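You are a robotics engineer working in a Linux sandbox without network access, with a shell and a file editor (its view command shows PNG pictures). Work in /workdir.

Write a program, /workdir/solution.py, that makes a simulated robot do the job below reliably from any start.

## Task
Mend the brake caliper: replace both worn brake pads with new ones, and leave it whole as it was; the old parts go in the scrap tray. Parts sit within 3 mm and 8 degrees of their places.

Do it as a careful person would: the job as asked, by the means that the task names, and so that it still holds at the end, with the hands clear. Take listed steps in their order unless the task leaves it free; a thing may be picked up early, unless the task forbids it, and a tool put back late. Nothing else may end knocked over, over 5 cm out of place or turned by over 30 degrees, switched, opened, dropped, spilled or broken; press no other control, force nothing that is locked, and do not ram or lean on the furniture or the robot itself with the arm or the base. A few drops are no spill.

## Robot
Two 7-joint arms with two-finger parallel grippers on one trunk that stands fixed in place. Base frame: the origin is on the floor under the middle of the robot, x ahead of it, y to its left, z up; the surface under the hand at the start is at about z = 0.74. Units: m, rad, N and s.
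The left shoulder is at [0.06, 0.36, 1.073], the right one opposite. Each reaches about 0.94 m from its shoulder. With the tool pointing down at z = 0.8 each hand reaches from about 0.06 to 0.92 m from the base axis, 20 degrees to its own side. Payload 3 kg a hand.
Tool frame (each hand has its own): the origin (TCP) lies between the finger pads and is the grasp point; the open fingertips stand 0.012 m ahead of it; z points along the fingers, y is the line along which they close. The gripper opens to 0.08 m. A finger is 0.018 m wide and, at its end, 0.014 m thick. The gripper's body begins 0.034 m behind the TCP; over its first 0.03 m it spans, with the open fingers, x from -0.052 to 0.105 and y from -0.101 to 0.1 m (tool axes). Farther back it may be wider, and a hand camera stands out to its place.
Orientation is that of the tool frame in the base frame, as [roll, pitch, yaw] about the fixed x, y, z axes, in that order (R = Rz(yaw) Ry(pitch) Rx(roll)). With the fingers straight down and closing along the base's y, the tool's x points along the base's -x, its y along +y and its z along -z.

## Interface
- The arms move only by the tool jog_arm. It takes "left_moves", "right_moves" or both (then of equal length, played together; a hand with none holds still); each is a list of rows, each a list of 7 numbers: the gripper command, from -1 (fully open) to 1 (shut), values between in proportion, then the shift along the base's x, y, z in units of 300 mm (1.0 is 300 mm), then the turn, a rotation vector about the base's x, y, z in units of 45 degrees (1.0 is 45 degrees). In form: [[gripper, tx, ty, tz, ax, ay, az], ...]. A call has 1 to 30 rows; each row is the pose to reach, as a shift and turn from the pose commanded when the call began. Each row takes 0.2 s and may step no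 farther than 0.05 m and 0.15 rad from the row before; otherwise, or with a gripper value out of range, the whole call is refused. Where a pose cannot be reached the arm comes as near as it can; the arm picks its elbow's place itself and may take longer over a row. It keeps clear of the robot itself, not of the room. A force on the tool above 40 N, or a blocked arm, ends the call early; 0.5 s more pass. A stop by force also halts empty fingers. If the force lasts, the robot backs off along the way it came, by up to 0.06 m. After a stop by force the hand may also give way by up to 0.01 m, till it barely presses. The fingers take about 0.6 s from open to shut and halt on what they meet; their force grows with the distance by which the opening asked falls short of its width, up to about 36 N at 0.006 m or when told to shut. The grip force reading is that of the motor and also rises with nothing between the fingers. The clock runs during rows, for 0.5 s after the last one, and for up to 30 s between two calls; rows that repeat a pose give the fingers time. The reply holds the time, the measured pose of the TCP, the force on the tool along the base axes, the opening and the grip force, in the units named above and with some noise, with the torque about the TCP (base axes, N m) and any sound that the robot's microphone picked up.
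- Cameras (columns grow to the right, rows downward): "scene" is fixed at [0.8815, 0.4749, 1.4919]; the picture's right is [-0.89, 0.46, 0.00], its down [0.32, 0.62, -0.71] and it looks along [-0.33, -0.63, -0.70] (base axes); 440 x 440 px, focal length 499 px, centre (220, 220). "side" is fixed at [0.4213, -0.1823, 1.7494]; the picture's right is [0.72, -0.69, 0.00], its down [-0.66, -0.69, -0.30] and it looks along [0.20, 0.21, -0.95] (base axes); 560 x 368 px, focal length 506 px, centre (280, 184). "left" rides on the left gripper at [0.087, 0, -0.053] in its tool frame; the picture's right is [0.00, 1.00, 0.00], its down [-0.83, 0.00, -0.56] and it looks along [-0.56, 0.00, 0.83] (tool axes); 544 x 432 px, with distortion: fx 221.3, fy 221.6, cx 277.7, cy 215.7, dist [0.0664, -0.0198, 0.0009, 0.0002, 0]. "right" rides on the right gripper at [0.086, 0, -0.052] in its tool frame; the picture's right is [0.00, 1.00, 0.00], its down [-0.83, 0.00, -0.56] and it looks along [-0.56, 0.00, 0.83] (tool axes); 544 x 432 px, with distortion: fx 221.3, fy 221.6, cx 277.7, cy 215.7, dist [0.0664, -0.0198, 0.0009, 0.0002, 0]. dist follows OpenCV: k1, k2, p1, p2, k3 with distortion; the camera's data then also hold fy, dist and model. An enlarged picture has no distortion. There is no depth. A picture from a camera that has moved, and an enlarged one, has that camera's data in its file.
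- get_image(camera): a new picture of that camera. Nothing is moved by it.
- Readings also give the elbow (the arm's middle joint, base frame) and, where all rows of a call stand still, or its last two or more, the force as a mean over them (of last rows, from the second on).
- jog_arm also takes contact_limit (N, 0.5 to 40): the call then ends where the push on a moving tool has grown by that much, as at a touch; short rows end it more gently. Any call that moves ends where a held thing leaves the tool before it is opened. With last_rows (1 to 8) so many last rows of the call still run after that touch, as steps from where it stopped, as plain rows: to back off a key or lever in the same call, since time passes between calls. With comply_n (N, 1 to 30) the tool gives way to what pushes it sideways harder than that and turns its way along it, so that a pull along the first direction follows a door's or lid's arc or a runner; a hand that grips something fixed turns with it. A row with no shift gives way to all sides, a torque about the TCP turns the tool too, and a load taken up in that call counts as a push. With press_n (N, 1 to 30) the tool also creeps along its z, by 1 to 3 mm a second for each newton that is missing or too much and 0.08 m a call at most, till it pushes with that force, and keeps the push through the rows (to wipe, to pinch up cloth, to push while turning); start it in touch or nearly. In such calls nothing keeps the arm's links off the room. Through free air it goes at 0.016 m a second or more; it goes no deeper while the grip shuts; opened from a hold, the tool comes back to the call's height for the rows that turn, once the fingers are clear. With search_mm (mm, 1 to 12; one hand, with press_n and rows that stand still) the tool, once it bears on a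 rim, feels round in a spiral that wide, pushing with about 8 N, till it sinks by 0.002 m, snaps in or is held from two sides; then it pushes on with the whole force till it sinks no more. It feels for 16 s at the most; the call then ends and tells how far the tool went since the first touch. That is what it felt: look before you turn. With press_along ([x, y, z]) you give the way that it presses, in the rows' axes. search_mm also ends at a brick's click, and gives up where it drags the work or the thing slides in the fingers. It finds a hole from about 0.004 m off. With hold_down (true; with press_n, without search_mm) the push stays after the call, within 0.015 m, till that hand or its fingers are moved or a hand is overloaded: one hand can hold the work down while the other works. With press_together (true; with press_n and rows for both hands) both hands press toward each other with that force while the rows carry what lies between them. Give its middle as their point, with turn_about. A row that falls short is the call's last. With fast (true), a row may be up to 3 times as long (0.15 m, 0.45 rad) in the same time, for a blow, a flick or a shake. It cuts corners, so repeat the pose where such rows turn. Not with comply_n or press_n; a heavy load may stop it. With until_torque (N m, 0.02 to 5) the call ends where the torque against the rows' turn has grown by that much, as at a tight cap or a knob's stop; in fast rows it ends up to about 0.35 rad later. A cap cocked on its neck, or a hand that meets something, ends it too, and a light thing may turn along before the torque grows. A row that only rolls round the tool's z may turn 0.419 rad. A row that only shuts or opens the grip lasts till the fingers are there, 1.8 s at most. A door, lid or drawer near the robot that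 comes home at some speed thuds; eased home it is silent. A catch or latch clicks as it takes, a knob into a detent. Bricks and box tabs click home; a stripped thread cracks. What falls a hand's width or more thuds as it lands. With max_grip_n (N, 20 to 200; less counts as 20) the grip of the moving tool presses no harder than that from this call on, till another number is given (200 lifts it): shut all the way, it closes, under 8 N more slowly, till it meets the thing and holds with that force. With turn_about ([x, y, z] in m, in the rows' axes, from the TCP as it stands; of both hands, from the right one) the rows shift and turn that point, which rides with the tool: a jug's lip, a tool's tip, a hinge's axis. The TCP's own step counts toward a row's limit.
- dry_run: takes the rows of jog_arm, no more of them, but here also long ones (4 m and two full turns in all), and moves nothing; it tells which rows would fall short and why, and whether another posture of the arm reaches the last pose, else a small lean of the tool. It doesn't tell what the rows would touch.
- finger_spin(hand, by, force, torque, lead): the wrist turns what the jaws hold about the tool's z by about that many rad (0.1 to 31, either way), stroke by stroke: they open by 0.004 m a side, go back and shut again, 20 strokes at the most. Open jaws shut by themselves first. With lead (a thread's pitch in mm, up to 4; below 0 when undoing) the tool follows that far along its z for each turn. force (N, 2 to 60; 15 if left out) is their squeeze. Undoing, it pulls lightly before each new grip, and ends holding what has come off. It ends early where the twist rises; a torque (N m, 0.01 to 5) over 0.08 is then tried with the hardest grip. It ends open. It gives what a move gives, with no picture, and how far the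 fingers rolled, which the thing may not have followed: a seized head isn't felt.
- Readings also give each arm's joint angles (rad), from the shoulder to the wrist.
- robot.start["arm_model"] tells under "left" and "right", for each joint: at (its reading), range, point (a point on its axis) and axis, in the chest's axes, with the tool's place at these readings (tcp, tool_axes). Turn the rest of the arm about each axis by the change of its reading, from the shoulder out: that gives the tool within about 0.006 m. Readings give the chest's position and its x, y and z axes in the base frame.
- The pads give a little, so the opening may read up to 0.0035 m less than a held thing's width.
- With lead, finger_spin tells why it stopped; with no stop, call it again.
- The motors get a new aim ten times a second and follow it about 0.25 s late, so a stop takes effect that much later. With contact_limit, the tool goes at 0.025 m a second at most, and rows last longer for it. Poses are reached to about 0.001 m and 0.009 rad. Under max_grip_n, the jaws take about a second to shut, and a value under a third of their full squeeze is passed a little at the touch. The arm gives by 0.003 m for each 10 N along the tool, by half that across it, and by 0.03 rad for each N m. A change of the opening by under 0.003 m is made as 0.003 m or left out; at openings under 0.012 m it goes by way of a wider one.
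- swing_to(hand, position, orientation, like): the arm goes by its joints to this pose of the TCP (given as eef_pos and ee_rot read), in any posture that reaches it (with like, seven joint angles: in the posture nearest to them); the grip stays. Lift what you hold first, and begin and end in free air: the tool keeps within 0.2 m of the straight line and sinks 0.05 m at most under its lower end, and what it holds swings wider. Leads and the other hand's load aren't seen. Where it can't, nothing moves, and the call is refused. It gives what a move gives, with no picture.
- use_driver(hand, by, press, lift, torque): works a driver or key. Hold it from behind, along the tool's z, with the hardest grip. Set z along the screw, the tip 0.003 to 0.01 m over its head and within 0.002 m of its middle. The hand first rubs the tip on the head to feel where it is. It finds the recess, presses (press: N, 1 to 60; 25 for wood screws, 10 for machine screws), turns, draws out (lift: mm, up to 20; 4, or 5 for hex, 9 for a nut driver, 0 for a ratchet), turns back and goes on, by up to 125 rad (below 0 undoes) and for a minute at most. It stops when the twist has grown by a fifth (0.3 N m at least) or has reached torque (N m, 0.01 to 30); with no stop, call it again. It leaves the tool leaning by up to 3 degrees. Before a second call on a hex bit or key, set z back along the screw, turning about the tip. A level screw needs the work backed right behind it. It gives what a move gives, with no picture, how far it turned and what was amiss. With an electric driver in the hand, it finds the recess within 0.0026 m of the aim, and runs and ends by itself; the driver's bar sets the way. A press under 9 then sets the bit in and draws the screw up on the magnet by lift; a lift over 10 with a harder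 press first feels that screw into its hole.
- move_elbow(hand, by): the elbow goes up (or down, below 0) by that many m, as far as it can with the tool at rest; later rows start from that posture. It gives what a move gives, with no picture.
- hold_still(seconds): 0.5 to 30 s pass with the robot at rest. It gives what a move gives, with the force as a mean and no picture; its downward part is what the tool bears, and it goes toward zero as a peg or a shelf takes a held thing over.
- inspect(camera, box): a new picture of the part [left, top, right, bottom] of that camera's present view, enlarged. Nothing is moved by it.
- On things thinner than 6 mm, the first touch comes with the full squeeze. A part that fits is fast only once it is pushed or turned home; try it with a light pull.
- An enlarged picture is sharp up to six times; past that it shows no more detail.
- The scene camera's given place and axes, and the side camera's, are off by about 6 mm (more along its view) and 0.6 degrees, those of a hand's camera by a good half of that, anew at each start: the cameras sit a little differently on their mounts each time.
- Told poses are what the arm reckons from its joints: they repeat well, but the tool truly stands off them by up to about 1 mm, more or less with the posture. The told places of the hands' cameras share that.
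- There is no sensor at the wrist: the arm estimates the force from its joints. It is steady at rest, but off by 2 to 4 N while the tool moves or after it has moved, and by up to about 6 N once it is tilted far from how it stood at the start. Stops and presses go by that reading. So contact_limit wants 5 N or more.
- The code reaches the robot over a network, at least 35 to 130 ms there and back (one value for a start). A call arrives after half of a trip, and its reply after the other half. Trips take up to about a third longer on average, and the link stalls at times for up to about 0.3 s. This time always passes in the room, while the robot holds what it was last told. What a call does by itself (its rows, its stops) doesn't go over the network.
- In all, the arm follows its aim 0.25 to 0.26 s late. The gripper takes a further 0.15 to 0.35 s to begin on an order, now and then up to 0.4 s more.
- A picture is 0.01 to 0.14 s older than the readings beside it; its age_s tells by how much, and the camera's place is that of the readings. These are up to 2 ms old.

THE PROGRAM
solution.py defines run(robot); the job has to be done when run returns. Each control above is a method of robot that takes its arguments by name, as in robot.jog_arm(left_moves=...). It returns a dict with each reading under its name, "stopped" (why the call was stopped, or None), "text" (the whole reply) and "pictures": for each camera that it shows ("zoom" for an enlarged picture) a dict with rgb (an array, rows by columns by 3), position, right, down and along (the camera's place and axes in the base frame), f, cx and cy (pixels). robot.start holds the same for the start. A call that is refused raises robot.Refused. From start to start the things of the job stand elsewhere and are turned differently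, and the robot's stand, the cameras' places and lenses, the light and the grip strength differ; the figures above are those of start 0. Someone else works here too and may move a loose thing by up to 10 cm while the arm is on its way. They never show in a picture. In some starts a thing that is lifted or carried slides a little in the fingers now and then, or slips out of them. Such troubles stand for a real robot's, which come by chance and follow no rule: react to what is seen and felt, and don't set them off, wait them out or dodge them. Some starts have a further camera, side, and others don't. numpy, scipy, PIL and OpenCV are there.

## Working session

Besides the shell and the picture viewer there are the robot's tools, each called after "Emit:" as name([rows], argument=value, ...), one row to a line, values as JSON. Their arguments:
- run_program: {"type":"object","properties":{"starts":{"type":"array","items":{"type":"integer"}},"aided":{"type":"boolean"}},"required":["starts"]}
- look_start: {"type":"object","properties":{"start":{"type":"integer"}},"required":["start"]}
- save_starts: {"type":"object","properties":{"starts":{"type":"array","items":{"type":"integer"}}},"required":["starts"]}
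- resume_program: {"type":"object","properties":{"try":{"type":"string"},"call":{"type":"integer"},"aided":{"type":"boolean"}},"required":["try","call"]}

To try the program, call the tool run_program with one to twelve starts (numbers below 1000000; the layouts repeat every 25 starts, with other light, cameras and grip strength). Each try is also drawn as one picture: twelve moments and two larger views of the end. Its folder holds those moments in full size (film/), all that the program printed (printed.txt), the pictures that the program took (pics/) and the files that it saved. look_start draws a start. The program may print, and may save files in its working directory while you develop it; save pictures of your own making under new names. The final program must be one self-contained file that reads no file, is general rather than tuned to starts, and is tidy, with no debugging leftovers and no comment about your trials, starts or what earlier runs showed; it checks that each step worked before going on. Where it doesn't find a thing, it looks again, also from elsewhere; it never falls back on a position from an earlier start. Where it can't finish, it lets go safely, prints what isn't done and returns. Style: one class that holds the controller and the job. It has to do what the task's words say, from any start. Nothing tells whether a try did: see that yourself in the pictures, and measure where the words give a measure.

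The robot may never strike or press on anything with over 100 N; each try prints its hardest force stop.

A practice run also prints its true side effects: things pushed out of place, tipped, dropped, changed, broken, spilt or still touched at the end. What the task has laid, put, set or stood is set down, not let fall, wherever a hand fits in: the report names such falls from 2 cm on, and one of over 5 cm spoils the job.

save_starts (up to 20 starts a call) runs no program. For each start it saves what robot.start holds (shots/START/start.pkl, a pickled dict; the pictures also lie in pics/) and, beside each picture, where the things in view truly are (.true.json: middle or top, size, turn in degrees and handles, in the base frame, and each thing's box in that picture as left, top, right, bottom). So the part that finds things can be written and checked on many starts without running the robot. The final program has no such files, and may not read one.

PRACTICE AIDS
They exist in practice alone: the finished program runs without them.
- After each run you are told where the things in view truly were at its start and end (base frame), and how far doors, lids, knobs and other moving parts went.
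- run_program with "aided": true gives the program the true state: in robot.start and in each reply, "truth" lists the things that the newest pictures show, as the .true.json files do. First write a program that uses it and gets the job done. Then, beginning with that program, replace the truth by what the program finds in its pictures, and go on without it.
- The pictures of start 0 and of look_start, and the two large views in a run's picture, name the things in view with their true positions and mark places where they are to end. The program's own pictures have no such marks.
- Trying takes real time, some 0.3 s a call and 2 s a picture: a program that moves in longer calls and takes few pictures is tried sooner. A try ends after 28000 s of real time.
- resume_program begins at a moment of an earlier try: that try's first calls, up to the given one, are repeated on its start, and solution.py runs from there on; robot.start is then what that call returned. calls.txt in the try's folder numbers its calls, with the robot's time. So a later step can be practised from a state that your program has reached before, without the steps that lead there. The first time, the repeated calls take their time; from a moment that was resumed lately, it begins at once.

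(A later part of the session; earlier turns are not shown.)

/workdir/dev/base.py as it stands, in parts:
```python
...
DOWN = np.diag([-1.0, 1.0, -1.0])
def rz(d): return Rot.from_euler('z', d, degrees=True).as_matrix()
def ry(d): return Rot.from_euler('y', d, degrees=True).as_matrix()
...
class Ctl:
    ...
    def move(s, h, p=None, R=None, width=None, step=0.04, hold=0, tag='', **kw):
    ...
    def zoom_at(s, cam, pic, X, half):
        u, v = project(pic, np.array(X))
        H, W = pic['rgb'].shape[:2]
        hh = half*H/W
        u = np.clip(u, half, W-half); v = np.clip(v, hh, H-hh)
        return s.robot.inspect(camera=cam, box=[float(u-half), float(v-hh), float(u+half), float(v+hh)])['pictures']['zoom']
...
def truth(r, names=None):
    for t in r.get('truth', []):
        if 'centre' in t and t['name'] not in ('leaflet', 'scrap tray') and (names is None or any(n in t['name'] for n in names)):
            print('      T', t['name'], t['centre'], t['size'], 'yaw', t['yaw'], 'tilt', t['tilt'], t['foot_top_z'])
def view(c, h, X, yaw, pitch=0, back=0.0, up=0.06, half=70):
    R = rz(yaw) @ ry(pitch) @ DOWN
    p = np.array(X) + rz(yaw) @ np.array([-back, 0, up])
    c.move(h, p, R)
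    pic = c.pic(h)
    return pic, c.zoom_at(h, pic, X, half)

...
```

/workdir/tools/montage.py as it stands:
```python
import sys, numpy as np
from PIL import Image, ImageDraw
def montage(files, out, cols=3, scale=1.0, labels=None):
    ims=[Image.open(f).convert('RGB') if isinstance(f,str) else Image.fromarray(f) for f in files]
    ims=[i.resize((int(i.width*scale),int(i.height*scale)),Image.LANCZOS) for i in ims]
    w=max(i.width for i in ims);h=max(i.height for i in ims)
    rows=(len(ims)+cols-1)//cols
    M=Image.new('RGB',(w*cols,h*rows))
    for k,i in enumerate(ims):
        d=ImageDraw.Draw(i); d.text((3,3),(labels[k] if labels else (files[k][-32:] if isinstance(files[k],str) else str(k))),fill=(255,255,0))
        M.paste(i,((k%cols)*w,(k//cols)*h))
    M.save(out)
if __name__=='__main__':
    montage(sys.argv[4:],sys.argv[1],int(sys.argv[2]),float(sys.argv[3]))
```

```bash
cd /workdir && cat $(ls -d runs/* | tail -1)/printed.txt | cut -c1-400
```

```text
right 0.765 0.04 {'text': 'right hand would fall short: row 1, 2, 3 (row 1: the arm is stretched; short by 0.01 m and 0.0 rad; no clear posture reaches the last pose from here; it does with the tool turned by [0.367, -0.367, 0.0] rad about the base axes)'}
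right 0.765 0.09 {'text': 'right hand would fall short: row 1, 2, 3 (row 1: the arm is stretched; short by 0.041 m and 0.0 rad; no clear posture reaches the last pose from here; it does with the tool turned by [0.367, -0.367, 0.0] rad about the base axes)'}
right 0.815 0.04 {'text': 'right hand would fall short: row 1, 2, 3 (row 1: the arm is stretched; short by 0.061 m and 0.0 rad; no clear posture reaches the last pose from here)'}
right 0.815 0.14 {'text': 'right hand would fall short: row 1, 2, 3 (row 1: the arm is stretched; short by 0.123 m and 0.0 rad; no clear posture reaches the last pose from here)'}
right 0.715 0.14 {'text': 'right hand would fall short: row 1, 2, 3 (row 1: the arm would meet the other arm; short by 0.057 m and 0.0 rad; no clear posture reaches the last pose from here; it does with the tool turned by [0.367, -0.367, 0.0] rad about the base axes)'}
right 0.58 0.36 {'text': 'right hand would fall short: row 1, 2, 3 (row 1: the arm would meet the other arm; short by 0.305 m and 0.0 rad; no clear posture reaches the last pose from here)'}
right 0.63 0.36 {'text': 'right hand would fall short: row 1, 2, 3 (row 1: the arm would meet the other arm; short by 0.281 m and 0.0 rad; no clear posture reaches the last pose from here)'}
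right 0.73 0.31 {'text': 'right hand would fall short: row 1, 2, 3 (row 1: the arm would meet the other arm; short by 0.254 m and 0.0 rad; no clear posture reaches the last pose from here)'}
left 0.765 -0.01 {'text': 'every row is in reach'}
left 0.765 -0.06 {'text': 'left hand would fall short: row 1, 2, 3 (row 1: the arm is stretched; short by 0.021 m and 0.0 rad; no clear posture reaches the last pose from here; it does with the tool turned by [0.0, -0.524, 0.0] rad about the base axes)'}
left 0.765 -0.11 {'text': 'left hand would fall short: row 1, 2, 3 (row 1: the arm is stretched; short by 0.051 m and 0.0 rad; no clear posture reaches the last pose from here)'}
left 0.815 -0.11 {'text': 'left hand would fall short: row 1, 2, 3 (row 1: the arm is stretched; short by 0.096 m and 0.0 rad; no clear posture reaches the last pose from here)'}
left 0.6 -0.29 {'text': 'left hand would fall short: row 1, 2, 3 (row 1: the arm would meet the other arm; short by 0.103 m and 0.0 rad; no clear posture reaches the last pose from here)'}
left 0.745 -0.24 {'text': 'left hand would fall short: row 1, 2, 3 (row 1: the arm is stretched; short by 0.124 m and 0.0 rad; no clear posture reaches the last pose from here)'}
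dict_keys(['stopped', 'text', 'left hand would fall short', 'truth', 'pictures'])
right 0.595 -0.325 fw30 every row is in reach
right 0.595 -0.325 bk45 every row is in reach
right 0.595 -0.325 bk60 every row is in reach
right 0.595 -0.325 y90bk60 every row is in reach
right 0.595 -0.325 y-90bk60 every row is in reach
right 0.595 -0.325 y180bk60 right hand would fall short: row 3 (row 3: joint 5 at its end (1 is at the shoulder); short by 0.08 m and 0.0 rad; no clear posture reaches the last pose from here; it does with the tool turned by [0.14, 0.0, 0.227] rad about the base axes)
right 0.595 -0.175 fw30 every row is in reach
right 0.595 -0.175 bk45 every row is in reach
right 0.595 -0.175 bk60 every row is in reach
right 0.595 -0.175 y90bk60 every row is in reach
right 0.595 -0.175 y-90bk60 every row is in reach
right 0.595 -0.175 y180bk60 every row is in reach
right 0.745 -0.275 fw30 every row is in reach
right 0.745 -0.275 bk45 right hand would fall short: row 2, 3 (row 2: the arm is stretched; short by 0.016 m and 0.262 rad; no clear posture reaches the last pose from here; it does with the tool turned by [0.0, -0.524, 0.0] rad about the base axes)
right 0.745 -0.275 bk60 right hand would fall short: row 2, 3 (row 2: the arm is stretched; short by 0.025 m and 0.524 rad; no clear posture reaches the last pose from here)
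right 0.745 -0.275 y90bk60 every row is in reach
right 0.745 -0.275 y-90bk60 every row is in reach
right 0.745 -0.275 y180bk60 every row is in reach
right 0.745 -0.175 fw30 every row is in reach
right 0.745 -0.175 bk45 right hand would fall short: row 2, 3 (row 2: the arm is stretched; short by 0.022 m and 0.349 rad; no clear posture reaches the last pose from here)
right 0.745 -0.175 bk60 right hand would fall short: row 2, 3 (row 2: the arm is stretched; short by 0.028 m and 0.611 rad; no clear posture reaches the last pose from here)
right 0.745 -0.175 y90bk60 every row is in reach
right 0.745 -0.175 y-90bk60 every row is in reach
right 0.745 -0.175 y180bk60 every row is in reach
 right t 5.7 p [0.6153, -0.36, 0.8504] r [-3.14, 0.697, -3.14] F [-1.8, 0.5, -1.7] M [-0.11, -0.14, 0.06] w 0.0799 g 0.0   q [0.199, 0.473, -0.241, 2.52, -0.18, -0.548, 0.211] cmd-meas [-0.3  0.  -0.4]
 right t 6.5 p [0.6159, -0.3601, 0.8351] r [-3.138, 0.698, -3.142] F [-1.7, 0.4, -0.5] M [-0.04, -0.16, -0.06] w 0.0799 g 0.0   q [0.073, 0.513, -0.084, 2.506, -0.054, -0.576, 0.072] cmd-meas [ -0.9   0.1 -35.1]
     ['right hand out of reach, approached as far as the arm can: row 1 (row 1: joint 6 at its end (1 is at the shoulder); short by 0.01 m and 0.0 rad)']
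```

```bash
cd /workdir && cat > solution.py <<'EOF'
import sys, os
sys.path.insert(0, '/workdir/dev')
from base import *
def run(robot):
    c = Ctl(robot)
    C = np.array([0.655, -0.06, 0.81])
    h = 'right'
    def look(X=C, half=80):
        r = robot.get_image(camera=h); truth(r, ['worn'])
        c.zoom_at(h, r['pictures'][h], X, half)
    for k, s in enumerate((-1, 1)):
        P = C + [s*0.00975, 0, 0]
        c.move(h, P + [0, 0, 0.05], DOWN, width=0.03, hold=3)
        c.move(h, P + [0, 0, 0.0155], step=0.005, contact_limit=8)
        c.move(h, width=0, max_grip_n=20, tag='grip')
        c.move(h, P + [0, 0, 0.08], step=0.008, tag='lift')
        T = np.array([0.645, -0.325 + s*0.035, 0.744])
        c.move(h, T + [0, 0, 0.14])
        E = T + [0.025, 0, 0]
        L = 0.0535
        def arc(a): return E + L*np.array([-np.sin(np.radians(a)), 0, np.cos(np.radians(a))])
        c.move(h, arc(25) + [0, 0, 0.015], ry(-25) @ DOWN)
        c.move(h, arc(25), step=0.003, contact_limit=5)
        look(T, 120)
        for a, t in ((30, 22), (35, 19), (45, 12), (55, 6), (65, 0), (72, 0)):
            c.move(h, arc(a) + [0, 0, -0.001], ry(-t) @ DOWN, step=0.004, tag='arc')
            truth(robot.get_image(camera=h), ['worn'])
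        c.move(h, width=0.034, hold=3)
        look(T, 120)
        c.move(h, arc(72) + [0, 0, 0.13])
    view(c, 'right', C, 0, 0, -0.06, 0.06, half=100)
    view(c, 'right', C, 0, 0, -0.087, 0.06, half=70)
    view(c, 'right', C, 0, 0, 0.0, 0.045, half=70)
    view(c, 'right', C, 90, 0, -0.06, 0.06, half=100)
    view(c, 'right', C, 90, 0, 0.0, 0.045, half=70)
    view(c, 'right', C, 0, 0, 0.0, 0.06, half=70)
EOF
```

```text
(no output)
```

Emit:
resume_program(try="runs/006_start0", call=73, aided=true)

```text
start 0: the program ran to its end; ended at 137 s after 68 calls; force stops 0; side effects: none; picture: runs/009_start0/film.png
truly, at the start (base frame, m): new brake pad middle [0.629, 0.209, 0.776], turned -90.0 degrees; new brake pad middle [0.629, 0.141, 0.776], turned -90.0 degrees; dust cover middle [0.655, -0.06, 0.828], turned -90.0 degrees; scrap tray top [0.645, -0.325, 0.744], turned -90.0 degrees; scrap tray middle [0.645, -0.325, 0.754], turned -90.0 degrees
truly, at the end (base frame, m): new brake pad middle [0.629, 0.209, 0.776], turned -90.0 degrees; new brake pad middle [0.629, 0.141, 0.776], turned -90.0 degrees; pad spring middle [0.555, 0.039, 0.746], turned -90.0 degrees; pad pin middle [0.534, -0.031, 0.745], turned -90.0 degrees; dust cover middle [0.505, -0.161, 0.758], turned -90.0 degrees; worn brake pad middle [0.637, -0.359, 0.746], turned -90.0 degrees; worn brake pad middle [0.638, -0.29, 0.746], turned 90.0 degrees; scrap tray top [0.645, -0.325, 0.744], turned -90.0 degrees; leaflet middle [0.916, -0.025, 0.873], turned -83.0 degrees; scrap tray middle [0.645, -0.325, 0.754], turned -90.0 degrees
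-0.5, 0.4, 2.2] M [-0.12, 0.04, -0.07] w 0.0197 g 22.1   q  cmd-meas [-0.8246 -0.7    -1.7137]
      T worn brake pad [0.637, -0.359, 0.746] [0.044, 0.005, 0.057] yaw -90.0 tilt 90 [0.744, 0.749]
      T worn brake pad [0.644, -0.29, 0.759] [0.044, 0.005, 0.057] yaw 90.0 tilt 60 [0.743, 0.776]
arc right t 119.7 p [0.6223, -0.2885, 0.7662] r [-3.141, 0.004, 3.141] F [-1.4, -0.4, 1.6] M [-0.01, -0.06, 0.07] w 0.0197 g 21.7   q  cmd-meas [-0.7875 -1.5    -0.5899]
      T worn brake pad [0.637, -0.359, 0.746] [0.044, 0.005, 0.057] yaw -90.0 tilt 90 [0.744, 0.749]
      T worn brake pad [0.64, -0.289, 0.754] [0.044, 0.005, 0.057] yaw 90.0 tilt 72 [0.743, 0.765]
arc right t 120.8 p [0.6201, -0.2891, 0.7615] r [3.142, 0.007, -3.142] F [0.3, 1.4, 0.7] M [-0.06, -0.09, 0.05] w 0.0197 g 22.7   q  cmd-meas [-0.9815 -0.9    -1.9676]
      T worn brake pad [0.637, -0.359, 0.746] [0.044, 0.005, 0.057] yaw -90.0 tilt 90 [0.744, 0.749]
      T worn brake pad [0.639, -0.29, 0.751] [0.044, 0.005, 0.057] yaw 90.0 tilt 79 [0.743, 0.759]
 right t 122.7 p [0.62, -0.289, 0.7595] r [-3.135, 0.002, 3.141] F [-0.1, -0.5, -1.2] M [0.01, 0.0, -0.01] w 0.0337 g 0.1   q  cmd-meas [-0.8815 -1.      0.0324]
      T worn brake pad [0.637, -0.359, 0.746] [0.044, 0.005, 0.057] yaw -90.0 tilt 90 [0.744, 0.749]
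      T worn brake pad [0.638, -0.29, 0.746] [0.044, 0.005, 0.057] yaw 90.0 tilt 90 [0.744, 0.749]
 right t 124.3 p [0.6193, -0.2892, 0.8903] r [-3.138, 0.002, 3.14] F [0.0, 0.5, -2.3] M [-0.1, -0.15, -0.17] w 0.0337 g 0.1   q  cmd-meas [-0.1815 -0.8     0.2324]
 right t 126.3 p [0.7159, -0.0593, 0.87] r [-3.136, -0.002, 3.139] F [-0.1, 0.0, -1.9] M [-0.09, -0.09, -0.15] w 0.0337 g 0.1   q  cmd-meas [-0.9 -0.7  0. ]
 right t 127.4 p [0.7424, -0.0585, 0.8706] r [-3.14, -0.002, 3.141] F [-0.3, 1.0, -1.1] M [-0.21, -0.01, 0.01] w 0.0337 g 0.0   q  cmd-meas [-0.4 -1.5 -0.6]
 right t 128.8 p [0.6559, -0.0596, 0.8542] r [-3.14, 0.004, 3.14] F [-0.7, -0.5, -1.4] M [-0.04, -0.02, -0.02] w 0.0337 g 0.0   q  cmd-meas [-0.9 -0.4  0.8]
 right t 132.2 p [0.656, 0.0005, 0.8698] r [-3.138, 0.002, -1.574] F [-0.2, -0.3, -1.3] M [0.12, -0.05, -0.15] w 0.0337 g 0.0   q  cmd-meas [-1.  -0.5  0.2]
 right t 133.4 p [0.6556, -0.0584, 0.8552] r [-3.136, 0.003, -1.574] F [0.4, 1.1, -1.9] M [-0.09, -0.08, -0.02] w 0.0337 g 0.0   q  cmd-meas [-0.6 -1.6 -0.2]
 right t 136.8 p [0.656, -0.059, 0.8704] r [-3.138, 0.005, 3.14] F [-0.4, 0.3, -0.5] M [-0.04, -0.17, -0.13] w 0.0337 g 0.1   q  cmd-meas [-1.  -1.  -0.4]
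```

```bash
cd /workdir && R=$(ls -d runs/* | tail -1); grep -v "0.664, -0.06" $R/printed.txt | cut -c1-170 | head -24;  python3 tools/montage.py pics/m.png 3 1.1 $(ls $R/pics/*zoom.png | tail -7 | head -6)
```

```text
 right t 76.9 p [0.6455, -0.059, 0.8599] r [-3.14, 0.003, 3.136] F [1.3, 0.6, -1.9] M [-0.08, 0.11, -0.08] w 0.03 g 0.1   q  cmd-meas [-0.25 -1.    0.1 ]
 right t 78.9 p [0.646, -0.0594, 0.8256] r [-3.14, 0.003, 3.136] F [0.7, 2.0, -0.3] M [-0.3, 0.06, -0.22] w 0.03 g 0.0   q  cmd-meas [-0.75 -0.6  -0.1 ]
grip right t 80.3 p [0.6459, -0.0595, 0.8257] r [-3.14, 0.003, 3.136] F [0.7, 1.9, -0.3] M [-0.29, 0.07, -0.22] w 0.0197 g 17.4   q  cmd-meas [-0.65 -0.5  -0.2 ]
lift right t 82.7 p [0.6456, -0.0591, 0.89] r [-3.14, 0.003, 3.136] F [-0.5, 1.9, -2.2] M [-0.23, -0.04, -0.16] w 0.0197 g 17.4   q  cmd-meas [-0.35 -0.9   0.  ]
 right t 84.9 p [0.6453, -0.3595, 0.8846] r [3.141, 0.005, 3.136] F [-0.1, -0.1, -1.4] M [-0.13, 0.05, -0.16] w 0.0197 g 17.6   q  cmd-meas [-0.3 -0.5 -0.6]
 right t 86.3 p [0.6483, -0.359, 0.8082] r [-3.138, 0.436, 3.136] F [-1.0, 0.4, -2.0] M [-0.14, 0.09, -0.23] w 0.0197 g 17.0   q  cmd-meas [-0.9101 -1.     -0.7125]
 right t 88.1 p [0.6484, -0.359, 0.7939] r [-3.14, 0.436, 3.136] F [-1.1, 0.3, 0.7] M [-0.04, -0.19, 0.07] w 0.0197 g 17.6   q  cmd-meas [-1.0101 -1.     -1.4125]
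      T worn brake pad [0.659, -0.36, 0.771] [0.044, 0.005, 0.057] yaw -90.0 tilt 25 [0.744, 0.798]
arc right t 89.3 p [0.6438, -0.3589, 0.7913] r [3.14, 0.389, 3.135] F [-2.2, 1.0, 3.9] M [-0.24, -0.2, 0.08] w 0.0197 g 17.5   q  cmd-meas [-0.55   -1.1    -1.9676]
      T worn brake pad [0.656, -0.36, 0.77] [0.044, 0.005, 0.057] yaw -90.0 tilt 31 [0.744, 0.795]
arc right t 90.4 p [0.6396, -0.3587, 0.7884] r [-3.141, 0.335, 3.136] F [-1.6, 1.7, 1.0] M [-0.05, -0.27, -0.01] w 0.0199 g 18.5   q  cmd-meas [-0.2863 -1.3    -1.5754]
      T worn brake pad [0.653, -0.359, 0.768] [0.044, 0.005, 0.057] yaw -90.0 tilt 38 [0.744, 0.792]
arc right t 92.3 p [0.6329, -0.3588, 0.7822] r [-3.14, 0.217, 3.138] F [-2.3, 1.1, 2.0] M [-0.42, -0.22, -0.05] w 0.0197 g 20.8   q  cmd-meas [-0.7302 -1.2    -1.3698]
      T worn brake pad [0.649, -0.359, 0.764] [0.044, 0.005, 0.057] yaw -90.0 tilt 49 [0.744, 0.785]
arc right t 93.6 p [0.6269, -0.3589, 0.7745] r [-3.138, 0.11, 3.137] F [-0.7, 0.8, 0.7] M [-0.17, -0.1, -0.15] w 0.0197 g 20.9   q  cmd-meas [-0.7246 -1.1    -0.8137]
      T worn brake pad [0.644, -0.36, 0.76] [0.044, 0.005, 0.057] yaw -90.0 tilt 61 [0.744, 0.776]
arc right t 94.8 p [0.6223, -0.3592, 0.7667] r [3.142, 0.007, 3.138] F [-0.1, 0.5, 1.2] M [-0.23, 0.05, 0.06] w 0.0197 g 20.8   q  cmd-meas [-0.7875 -0.8    -1.0899]
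      T worn brake pad [0.64, -0.359, 0.755] [0.044, 0.005, 0.057] yaw -90.0 tilt 72 [0.744, 0.766]
arc right t 96.0 p [0.6197, -0.3587, 0.7603] r [3.14, 0.009, 3.138] F [1.2, -0.2, 2.0] M [0.07, 0.01, 0.05] w 0.0197 g 21.2   q  cmd-meas [-0.5815 -1.3    -0.7676]
      T worn brake pad [0.638, -0.359, 0.751] [0.044, 0.005, 0.057] yaw -90.0 tilt 80 [0.744, 0.758]
 right t 97.8 p [0.6197, -0.3586, 0.7603] r [-3.135, 0.004, 3.138] F [0.3, -0.2, -0.4] M [-0.03, 0.01, 0.02] w 0.0337 g 0.1   q  cmd-meas [-0.5815 -1.4    -0.7676]
      T worn brake pad [0.637, -0.359, 0.746] [0.044, 0.005, 0.057] yaw -90.0 tilt 90 [0.744, 0.749]
 right t 99.4 p [0.6192, -0.3589, 0.8906] r [-3.138, 0.003, 3.138] F [-1.2, 0.7, -0.9] M [-0.24, -0.11, -0.04] w 0.0337 g 0.1   q  cmd-meas [-0.0815 -1.1    -0.0676]
 right t 102.2 p [0.6652, -0.0587, 0.8603] r [-3.138, 0.002, 3.138] F [-0.1, 0.0, -1.3] M [-0.03, -0.04, -0.1] w 0.0298 g 0.0   q  cmd-meas [-0.45 -1.3  -0.3 ]
```

View /workdir/pics/m.png

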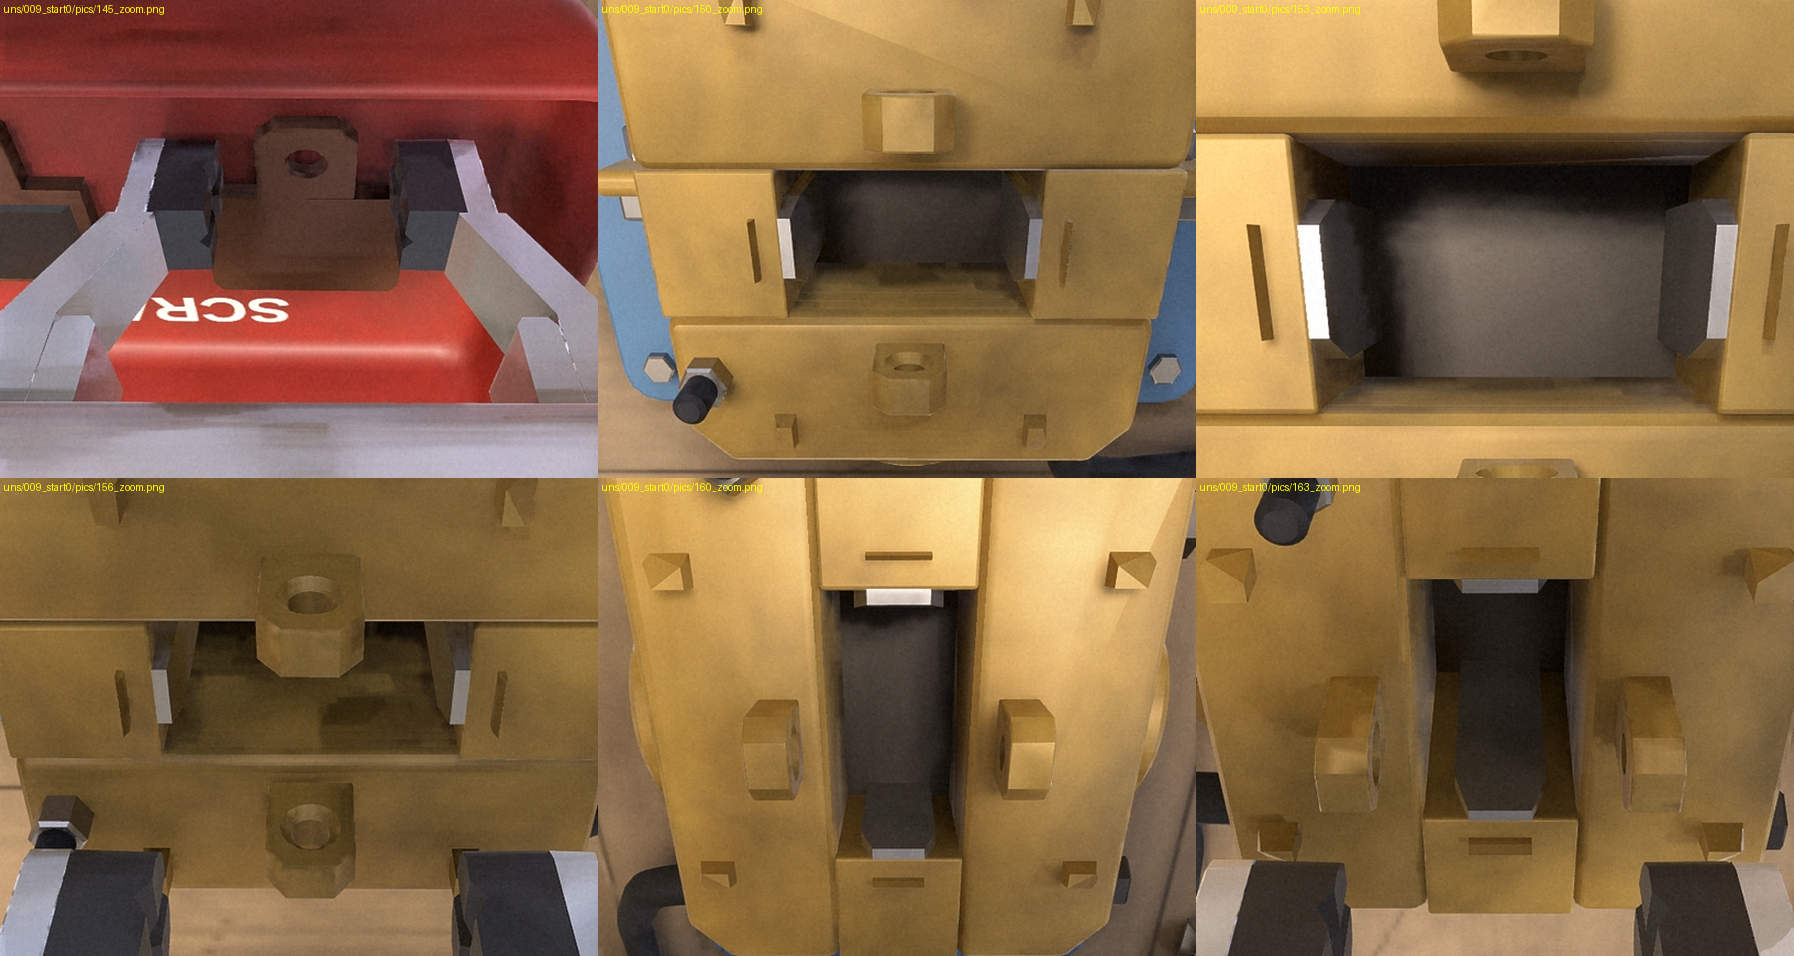

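```bash
cd /workdir && tail -3 runs/009_start0/calls.txt && cat > solution.py <<'EOF'
import sys, os
sys.path.insert(0, '/workdir/dev')
from base import *
def run(robot):
    c = Ctl(robot)
    C = np.array([0.655, -0.06, 0.81])
    c.move('right', [0.55, -0.35, 1.0], DOWN)
    h = 'left'
    def look(X=C, half=80):
        r = robot.get_image(camera=h); truth(r, ['new'])
        c.zoom_at(h, r['pictures'][h], X, half)
    K = np.array([0.629, 0.175, 0.77])
    view(c, h, K, 0, 0, -0.02, 0.09, half=150)
    view(c, h, K, 0, 0, -0.08, 0.09, half=150)
    view(c, h, K, -90, 0, 0.02, 0.09, half=80)
    view(c, h, K, -179, 0, -0.02, 0.09, half=150)
    c.move(h, R=rz(-90)@DOWN)
    c.move(h, R=DOWN)
    P = np.array([0.627, 0.141, 0.786])
    c.move(h, P + [0, 0, 0.05], DOWN, width=0.032, hold=3)
    c.move(h, P + [0, 0, 0.0155], step=0.005, contact_limit=8)
    look(P)
    c.move(h, width=0, max_grip_n=200, tag='grip')
    look(P)
    c.move(h, P + [0, 0, 0.06], step=0.008, tag='lift')
    look(P + [0, 0, 0.03], 100)
    c.move(h, P + [0, 0, 0.11])
    c.move(h, C + [-0.00975, 0, 0.085])
    c.move(h, C + [-0.00975, 0, 0.06])
    look(C + [-0.00975, 0, 0.01])
    for z in (0.05, 0.04, 0.03, 0.02, 0.015):
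        c.move(h, C + [-0.00975, 0, z], step=0.004, contact_limit=8, tag='in')
        look(C + [-0.00975, 0, 0.0])
        if c.last['stopped']: break
    c.move(h, width=0.03, hold=3)
    c.move(h, C + [-0.00975, 0, 0.06], step=0.01)
    look()
EOF
```

```text
139 136.8 s jog_arm
140 136.9 s get_image
141 137.0 s inspect
```

Emit:
resume_program(try="runs/009_start0", call=139, aided=true)

```text
start 0: the program ran to its end; ended at 172 s after 40 calls; force stops 0; side effects: none; picture: runs/010_start0/film.png
truly, at the start (base frame, m): new brake pad middle [0.629, 0.209, 0.776], turned -90.0 degrees; new brake pad middle [0.629, 0.141, 0.776], turned -90.0 degrees; dust cover middle [0.655, -0.06, 0.828], turned -90.0 degrees; scrap tray top [0.645, -0.325, 0.744], turned -90.0 degrees; scrap tray middle [0.645, -0.325, 0.754], turned -90.0 degrees
truly, at the end (base frame, m): new brake pad middle [0.629, 0.209, 0.776], turned -90.0 degrees; new brake pad middle [0.666, -0.06, 0.822], turned -90.0 degrees; pad spring middle [0.555, 0.039, 0.746], turned -90.0 degrees; pad pin middle [0.534, -0.031, 0.745], turned -90.0 degrees; dust cover middle [0.505, -0.161, 0.758], turned -90.0 degrees; worn brake pad middle [0.637, -0.359, 0.746], turned -90.0 degrees; worn brake pad middle [0.638, -0.29, 0.746], turned 90.0 degrees; scrap tray top [0.645, -0.325, 0.744], turned -90.0 degrees; leaflet middle [0.916, -0.025, 0.873], turned -83.0 degrees; scrap tray middle [0.645, -0.325, 0.754], turned -90.0 degrees; black plug middle [0.527, -0.635, 0.746], turned -180.0 degrees; yellow plug middle [0.597, -0.645, 0.746], turned -180.0 degrees; blue plug middle [0.459, -0.65, 0.746], turned -180.0 degrees
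6] M [-0.21, -0.01, -0.1] w 0.0195 g 36.0   q  cmd-meas [ 0.1  0.1 -0.2]
      T new brake pad [0.629, 0.209, 0.776] [0.044, 0.009, 0.057] yaw -90.0 tilt 3 [0.748, 0.805]
      T new brake pad [0.629, 0.14, 0.821] [0.044, 0.009, 0.057] yaw -90.0 tilt 3 [0.792, 0.85]
 left t 163.6 p [0.6277, 0.1414, 0.8961] r [-3.14, -0.002, -3.141] F [0.5, -0.3, -0.7] M [0.08, -0.07, -0.06] w 0.0195 g 36.2   q  cmd-meas [-0.7 -0.4 -0.1]
 left t 165.4 p [0.6454, -0.0598, 0.8952] r [-3.141, 0.004, -3.141] F [-1.7, -0.1, -1.4] M [-0.03, -0.34, -0.13] w 0.0195 g 35.8   q  cmd-meas [-0.15 -0.2  -0.2 ]
 left t 166.2 p [0.6454, -0.0604, 0.8708] r [-3.138, 0.005, 3.142] F [-0.4, -0.1, 0.4] M [-0.11, -0.11, -0.16] w 0.0195 g 35.9   q  cmd-meas [-0.15  0.4  -0.8 ]
      T new brake pad [0.629, 0.209, 0.776] [0.044, 0.009, 0.057] yaw -90.0 tilt 3 [0.748, 0.805]
      T new brake pad [0.647, -0.06, 0.845] [0.044, 0.009, 0.057] yaw -90.0 tilt 3 [0.816, 0.874]
in left t 167.6 p [0.6462, -0.0603, 0.8632] r [-3.14, 0.004, 3.142] F [-0.6, 1.5, 4.7] M [-0.01, 0.07, -0.05] w 0.0195 g 36.2   q  cmd-meas [-0.95  0.3  -3.2 ]
      T new brake pad [0.629, 0.209, 0.776] [0.044, 0.009, 0.057] yaw -90.0 tilt 3 [0.748, 0.805]
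      T new brake pad [0.648, -0.061, 0.838] [0.044, 0.009, 0.057] yaw -90.0 tilt 3 [0.809, 0.867]
in left t 169.1 p [0.6466, -0.06, 0.8631] r [-3.138, 0.004, 3.142] F [0.0, 0.3, -0.4] M [-0.02, -0.1, -0.02] w 0.0195 g 36.3 STOP stopped in row 3 (left hand): the force on the tool changed by as much as was asked; the commanded pose now lies on the row's line, as far along as the tool got q  cmd-meas [ -1.35   0.   -13.1 ]
     ["stopped in row 3 (left hand): the force on the tool changed by as much as was asked; the commanded pose now lies on the row's line, as far along as the tool got"]
      T new brake pad [0.629, 0.209, 0.776] [0.044, 0.009, 0.057] yaw -90.0 tilt 3 [0.748, 0.805]
      T new brake pad [0.647, -0.06, 0.838] [0.044, 0.009, 0.057] yaw -90.0 tilt 6 [0.809, 0.867]
 left t 171.1 p [0.6457, -0.0596, 0.863] r [-3.138, 0.004, 3.142] F [-0.1, 0.4, -0.9] M [0.02, -0.12, -0.07] w 0.0305 g 0.1   q  cmd-meas [ 0.9 -0.4  0.1]
 left t 171.9 p [0.644, -0.0601, 0.8695] r [-3.138, 0.004, 3.142] F [0.3, -0.8, -2.0] M [0.08, -0.02, -0.08] w 0.0305 g 0.0   q  cmd-meas [1.25 0.1  0.5 ]
      T new brake pad [0.629, 0.209, 0.776] [0.044, 0.009, 0.057] yaw -90.0 tilt 3 [0.748, 0.805]
      T new brake pad [0.666, -0.06, 0.822] [0.044, 0.009, 0.057] yaw -90.0 tilt 63 [0.805, 0.839]
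```

```bash
cd /workdir && R=$(ls -d runs/* | tail -1); grep -v "0.629, 0.209" $R/printed.txt | cut -c1-170 | head -24;  python3 tools/montage.py pics/m.png 4 0.85 $(ls $R/pics/*zoom.png | head -12)
```

```text
 right t 139.2 p [0.549, -0.3492, 0.9995] r [-3.14, 0.0, -3.14] F [-0.4, 0.4, -1.4] M [-0.07, 0.15, -0.07] w 0.0337 g 0.0   q  cmd-meas [ 1.  -0.8  0.5]
 left t 141.2 p [0.6491, 0.175, 0.8601] r [3.14, -0.003, -3.14] F [0.4, -0.5, -0.4] M [0.03, -0.06, 0.13] w 0.0799 g 0.1   q  cmd-meas [-0.1  0.  -0.1]
 left t 142.4 p [0.7094, 0.1757, 0.8605] r [-3.14, 0.0, -3.141] F [-0.3, 0.9, 1.8] M [-0.13, -0.15, 0.04] w 0.0799 g 0.1   q  cmd-meas [-0.4 -0.7 -0.5]
 left t 145.8 p [0.6293, 0.1948, 0.86] r [3.14, 0.002, 1.573] F [-1.1, 0.0, -0.9] M [-0.03, -0.25, 0.05] w 0.0799 g 0.0   q  cmd-meas [-0.3  0.2  0. ]
 left t 149.0 p [0.609, 0.1748, 0.8606] r [-3.136, 0.003, 0.014] F [0.2, 0.2, 0.5] M [-0.06, -0.01, 0.04] w 0.0799 g 0.1   q  cmd-meas [ 0.003 -0.149 -0.6  ]
 left t 152.2 p [0.6099, 0.1752, 0.8605] r [-3.141, 0.007, 1.576] F [-1.3, 0.8, 0.9] M [-0.1, -0.19, -0.03] w 0.0799 g 0.1   q  cmd-meas [-0.897 -0.549 -0.5  ]
 left t 155.4 p [0.6096, 0.1747, 0.8601] r [-3.138, 0.002, 3.142] F [-0.3, 1.5, -0.3] M [-0.21, -0.2, -0.06] w 0.0799 g 0.1   q  cmd-meas [-0.597 -0.049 -0.1  ]
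 left t 157.0 p [0.6275, 0.1404, 0.8361] r [-3.14, -0.002, -3.141] F [-0.7, 0.1, 0.2] M [-0.06, -0.07, -0.04] w 0.0323 g 0.1   q  cmd-meas [-0.5  0.6 -0.1]
 left t 159.0 p [0.6275, 0.1407, 0.8011] r [-3.14, -0.002, -3.141] F [-0.5, 0.3, -0.3] M [0.0, -0.18, -0.06] w 0.0323 g 0.0   q  cmd-meas [-0.5  0.3  0.4]
      T new brake pad [0.629, 0.141, 0.776] [0.044, 0.009, 0.057] yaw -90.0 tilt 3 [0.748, 0.805]
grip left t 160.4 p [0.6276, 0.1408, 0.8014] r [-3.14, 0.0, -3.141] F [-0.2, 0.6, -0.4] M [-0.02, -0.14, -0.09] w 0.0195 g 35.7   q  cmd-meas [-0.6  0.2  0.1]
      T new brake pad [0.629, 0.141, 0.776] [0.044, 0.009, 0.057] yaw -90.0 tilt 3 [0.748, 0.805]
lift left t 162.4 p [0.6269, 0.1409, 0.8462] r [-3.14, -0.002, -3.141] F [0.4, 1.0, -1.6] M [-0.21, -0.01, -0.1] w 0.0195 g 36.0   q  cmd-meas [ 0.1  0.1 -0.2]
      T new brake pad [0.629, 0.14, 0.821] [0.044, 0.009, 0.057] yaw -90.0 tilt 3 [0.792, 0.85]
 left t 163.6 p [0.6277, 0.1414, 0.8961] r [-3.14, -0.002, -3.141] F [0.5, -0.3, -0.7] M [0.08, -0.07, -0.06] w 0.0195 g 36.2   q  cmd-meas [-0.7 -0.4 -0.1]
 left t 165.4 p [0.6454, -0.0598, 0.8952] r [-3.141, 0.004, -3.141] F [-1.7, -0.1, -1.4] M [-0.03, -0.34, -0.13] w 0.0195 g 35.8   q  cmd-meas [-0.15 -0.2  -0.2 ]
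 left t 166.2 p [0.6454, -0.0604, 0.8708] r [-3.138, 0.005, 3.142] F [-0.4, -0.1, 0.4] M [-0.11, -0.11, -0.16] w 0.0195 g 35.9   q  cmd-meas [-0.15  0.4  -0.8 ]
      T new brake pad [0.647, -0.06, 0.845] [0.044, 0.009, 0.057] yaw -90.0 tilt 3 [0.816, 0.874]
in left t 167.6 p [0.6462, -0.0603, 0.8632] r [-3.14, 0.004, 3.142] F [-0.6, 1.5, 4.7] M [-0.01, 0.07, -0.05] w 0.0195 g 36.2   q  cmd-meas [-0.95  0.3  -3.2 ]
      T new brake pad [0.648, -0.061, 0.838] [0.044, 0.009, 0.057] yaw -90.0 tilt 3 [0.809, 0.867]
in left t 169.1 p [0.6466, -0.06, 0.8631] r [-3.138, 0.004, 3.142] F [0.0, 0.3, -0.4] M [-0.02, -0.1, -0.02] w 0.0195 g 36.3 STOP stopped in row 3 (left hand): the force 
     ["stopped in row 3 (left hand): the force on the tool changed by as much as was asked; the commanded pose now lies on the row's line, as far along as the tool got"]
      T new brake pad [0.647, -0.06, 0.838] [0.044, 0.009, 0.057] yaw -90.0 tilt 6 [0.809, 0.867]
 left t 171.1 p [0.6457, -0.0596, 0.863] r [-3.138, 0.004, 3.142] F [-0.1, 0.4, -0.9] M [0.02, -0.12, -0.07] w 0.0305 g 0.1   q  cmd-meas [ 0.9 -0.4  0.1]
```

View /workdir/pics/m.png

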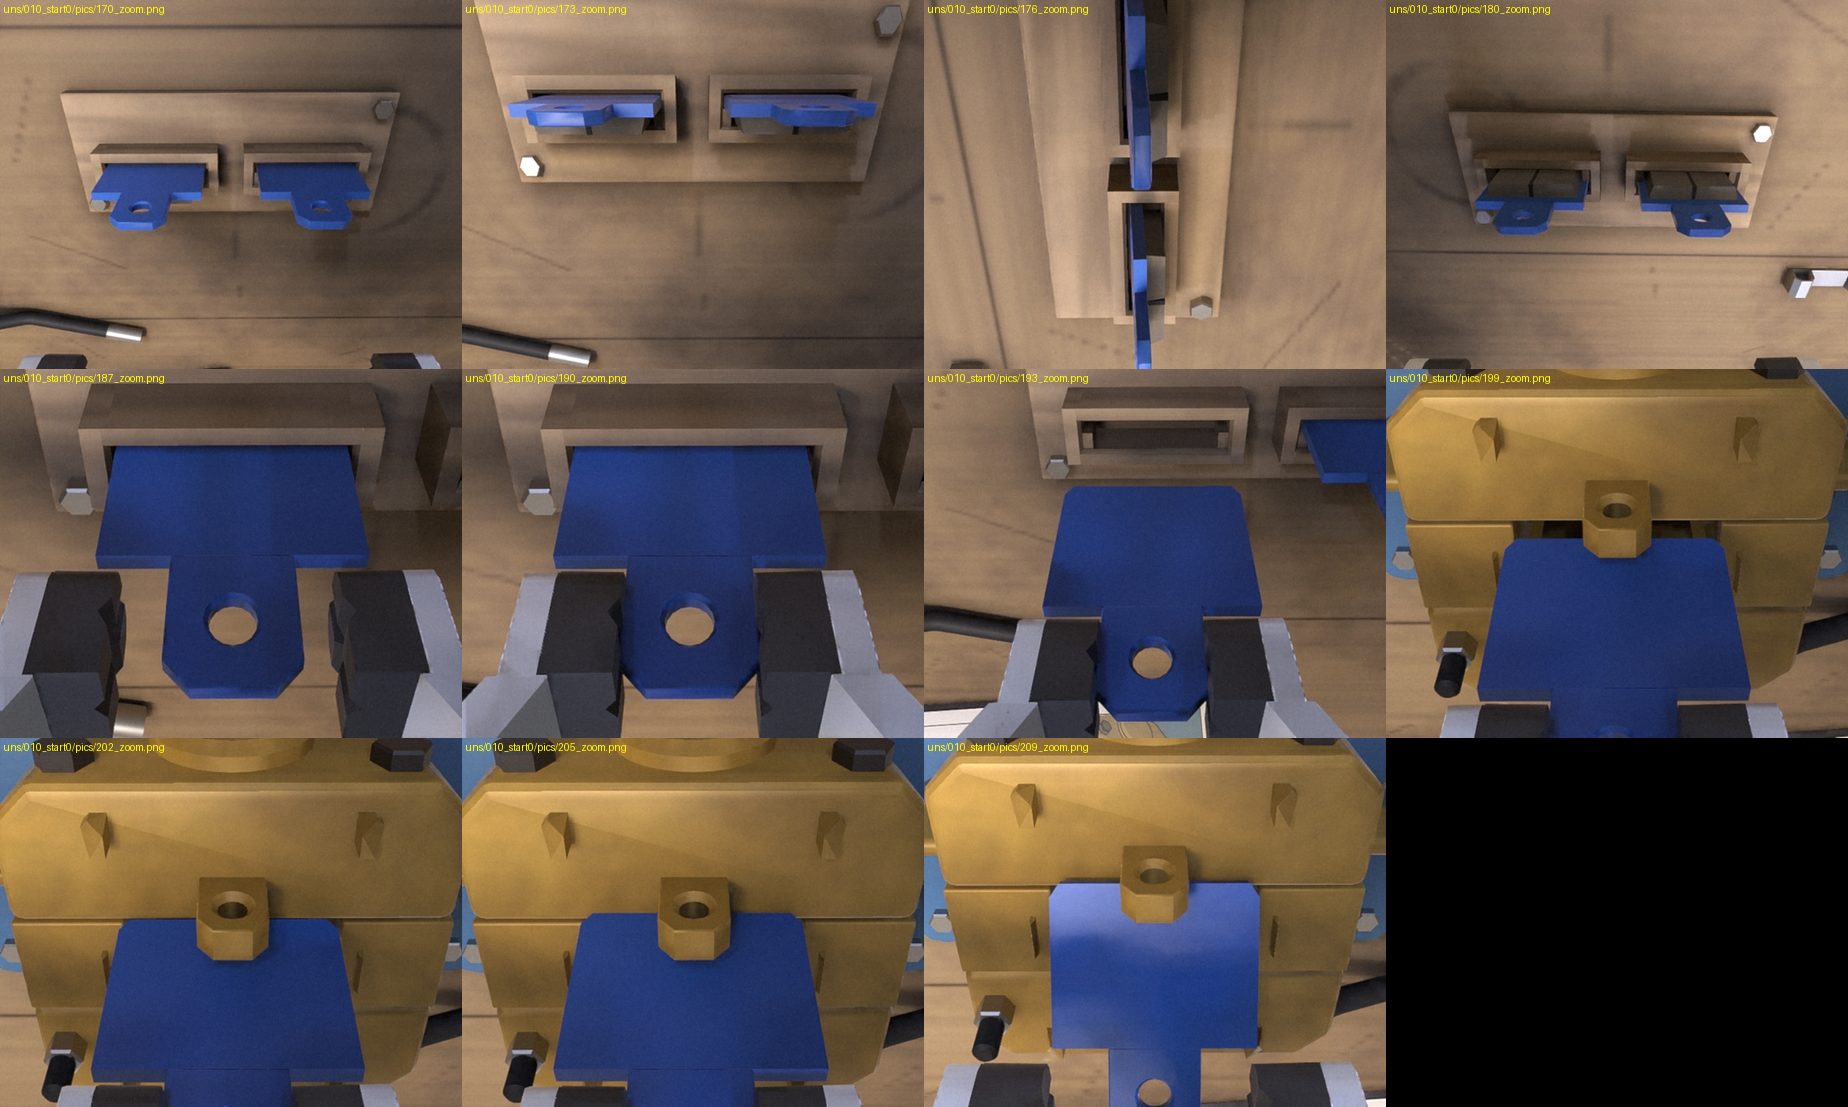

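```bash
cd /workdir && cat > solution.py <<'EOF'
import sys, os
sys.path.insert(0, '/workdir/dev')
from base import *
def run(robot):
    c = Ctl(robot)
    C = np.array([0.655, -0.06, 0.81])
    c.move('right', [0.55, -0.35, 1.0], DOWN)
    h = 'left'
    def look(X=C, half=80, names=['new']):
        r = robot.get_image(camera=h); truth(r, names)
        c.zoom_at(h, r['pictures'][h], X, half)
    for y, s in ((0.141, 1), (0.209, -1)):
        P = np.array([0.6278, y, 0.786])
        c.move(h, P + [0, 0, 0.1], DOWN, width=0.032)
        if s > 0: c.move(h, R=rz(-90)@DOWN)
        R = ry(3) @ rz(-179.9 if s > 0 else 0) @ DOWN
        c.move(h, P + [0, 0, 0.05], R, hold=3)
        c.move(h, P + [0, 0, 0.0155], step=0.005, contact_limit=8)
        c.move(h, width=0, max_grip_n=200, tag='grip')
        c.move(h, P + [0, 0, 0.06], step=0.008, tag='lift')
        c.move(h, P + [0, 0, 0.11])
        if s > 0: c.move(h, R=rz(-90)@DOWN)
        c.move(h, C + [s*0.00975, 0, 0.085], DOWN)
        c.move(h, C + [s*0.00975, 0, 0.06])
        look(C + [s*0.00975, 0, 0.01], 110)
        for z in (0.05, 0.04, 0.03, 0.02, 0.015, 0.013):
            c.move(h, C + [s*0.00975, 0, z], step=0.004, contact_limit=8, tag='in')
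            if c.last['stopped']: break
        look()
        c.move(h, width=0.03, hold=3)
        c.move(h, C + [s*0.00975, 0, 0.06], step=0.01)
        look()
    c.move(h, [0.5, 0.3, 1.0])
    h = 'right'
    c.move(h, C + [-0.1, 0.1, 0.05], width=0.066)
    c.move(h, C + [-0.1, 0.1, -0.0545], step=0.01, contact_limit=6)
    c.move(h, width=0, max_grip_n=20)
    c.move(h, C + [-0.1, 0.1, 0.06])
    c.move(h, C + [0, 0, 0.04], DOWN)
    look(names=['spring'])
    c.move(h, C + [0, 0, 0.014], step=0.004, contact_limit=6, tag='spring')
    look(names=['spring'])
    c.move(h, width=0.066, hold=3)
    c.move(h, C + [0, 0, 0.05])
    look(names=['spring'])
    c.move(h, C + [-0.15, 0.03, 0.05], width=0.025)
    c.move(h, C + [-0.15, 0.03, -0.056], ry(4) @ DOWN, step=0.01, contact_limit=6)
    c.move(h, width=0, max_grip_n=200)
    c.move(h, C + [-0.15, 0.03, 0.015], DOWN)
    c.move(h, C + [-0.09, 0.0, 0.0165])
    look(C + [-0.05, 0, 0.009], names=['pin'])
EOF
```

```text
(no output)
```

Emit:
resume_program(try="runs/009_start0", call=139, aided=true)

```text
start 0: the program ran to its end; ended at 220 s after 65 calls; force stops 0; side effects: pad pin is still touched; picture: runs/011_start0/film.png
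truly, at the start (base frame, m): new brake pad middle [0.629, 0.209, 0.776], turned -90.0 degrees; new brake pad middle [0.629, 0.141, 0.776], turned -90.0 degrees; dust cover middle [0.655, -0.06, 0.828], turned -90.0 degrees; scrap tray top [0.645, -0.325, 0.744], turned -90.0 degrees; scrap tray middle [0.645, -0.325, 0.754], turned -90.0 degrees
truly, at the end (base frame, m): new brake pad middle [0.649, -0.06, 0.8], turned -90.0 degrees; new brake pad middle [0.661, -0.06, 0.8], turned 90.0 degrees; pad spring middle [0.656, -0.06, 0.816], turned -90.0 degrees; pad pin middle [0.595, -0.06, 0.819], turned -90.0 degrees; dust cover middle [0.505, -0.161, 0.758], turned -90.0 degrees; worn brake pad middle [0.637, -0.359, 0.746], turned -90.0 degrees; worn brake pad middle [0.638, -0.29, 0.746], turned 90.0 degrees; scrap tray top [0.645, -0.325, 0.744], turned -90.0 degrees; scrap tray middle [0.645, -0.325, 0.754], turned -90.0 degrees; leaflet middle [0.916, -0.025, 0.873], turned -83.0 degrees
3.136] F [-0.4, -0.7, -1.2] M [0.03, 0.01, -0.02] w 0.0305 g 0.1   q  cmd-meas [1.1 0.5 0. ]
 right t 196.2 p [0.5548, 0.0399, 0.8599] r [-3.136, 0.0, -3.14] F [0.3, -0.4, -1.5] M [0.13, 0.11, -0.27] w 0.0658 g 0.1   q  cmd-meas [0.2 0.1 0.1]
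 right t 200.9 p [0.5546, 0.0403, 0.7554] r [-3.138, -0.002, -3.14] F [-0.8, -0.2, -0.5] M [-0.05, -0.04, -0.21] w 0.0658 g 0.1   q  cmd-meas [ 0.4 -0.3  0.1]
 right t 202.6 p [0.5547, 0.0403, 0.7553] r [-3.14, 0.0, -3.14] F [-0.8, -0.2, -0.5] M [-0.05, -0.02, -0.21] w 0.0514 g 17.1   q  cmd-meas [ 0.3 -0.3  0.2]
 right t 203.8 p [0.5546, 0.0399, 0.8692] r [-3.138, -0.002, -3.14] F [-1.2, 0.6, -1.8] M [-0.24, -0.18, -0.16] w 0.0514 g 18.1   q  cmd-meas [0.4 0.1 0.8]
 right t 205.1 p [0.6545, -0.0595, 0.8493] r [-3.14, -0.002, -3.14] F [-0.4, 1.0, -0.7] M [-0.21, 0.06, 0.14] w 0.0514 g 17.2   q  cmd-meas [ 0.5 -0.5  0.7]
      T pad spring [0.655, -0.06, 0.84] [0.052, 0.013, 0.013] yaw -90.0 tilt 0 [0.834, 0.847]
spring right t 207.3 p [0.655, -0.0595, 0.8256] r [3.141, 0.0, -3.14] F [-1.1, -0.3, 1.3] M [0.04, -0.14, 0.19] w 0.0514 g 17.4   q  cmd-meas [ 0.  -0.5 -1.6]
      T pad spring [0.655, -0.06, 0.817] [0.052, 0.013, 0.013] yaw -90.0 tilt 0 [0.81, 0.823]
 right t 209.3 p [0.655, -0.0597, 0.8235] r [3.141, 0.0, -3.14] F [-0.3, 0.3, -1.3] M [-0.1, -0.01, 0.12] w 0.0664 g 0.1   q  cmd-meas [ 0.  -0.3  0.5]
 right t 210.1 p [0.6542, -0.0599, 0.8587] r [3.141, 0.0, -3.138] F [0.6, -0.1, -0.2] M [-0.02, -0.07, -0.02] w 0.0664 g 0.0   q  cmd-meas [ 0.8 -0.1  1.3]
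      T pad spring [0.656, -0.06, 0.816] [0.052, 0.013, 0.013] yaw -90.0 tilt 0 [0.81, 0.823]
 right t 211.9 p [0.5046, -0.0299, 0.8595] r [-3.138, -0.004, -3.14] F [-0.4, 0.2, -0.8] M [0.03, -0.03, -0.05] w 0.0364 g 0.0   q  cmd-meas [ 0.4 -0.1  0.5]
 right t 216.8 p [0.5048, -0.0297, 0.754] r [-3.14, -0.068, -3.138] F [0.2, -0.2, -1.3] M [0.01, 0.04, -0.08] w 0.0265 g 0.0   q  cmd-meas [ 0.2 -0.3  0. ]
 right t 218.0 p [0.5049, -0.0298, 0.7539] r [-3.14, -0.068, -3.138] F [0.3, -0.2, -1.3] M [0.01, 0.03, -0.09] w 0.0106 g 35.9   q  cmd-meas [ 0.1 -0.2  0.1]
 right t 219.0 p [0.5048, -0.0297, 0.8241] r [-3.138, -0.002, -3.14] F [-0.5, 0.1, -1.0] M [0.11, -0.05, -0.17] w 0.0106 g 36.2   q  cmd-meas [ 0.2 -0.3  0.9]
 right t 220.0 p [0.5641, -0.0594, 0.8259] r [-3.14, 0.0, -3.138] F [-0.4, 0.4, -1.4] M [-0.17, 0.01, -0.13] w 0.0106 g 35.7   q  cmd-meas [ 0.9 -0.6  0.6]
      T pad pin [0.594, -0.06, 0.819] [0.012, 0.012, 0.063] yaw -90.0 tilt 90 [0.812, 0.825]
```

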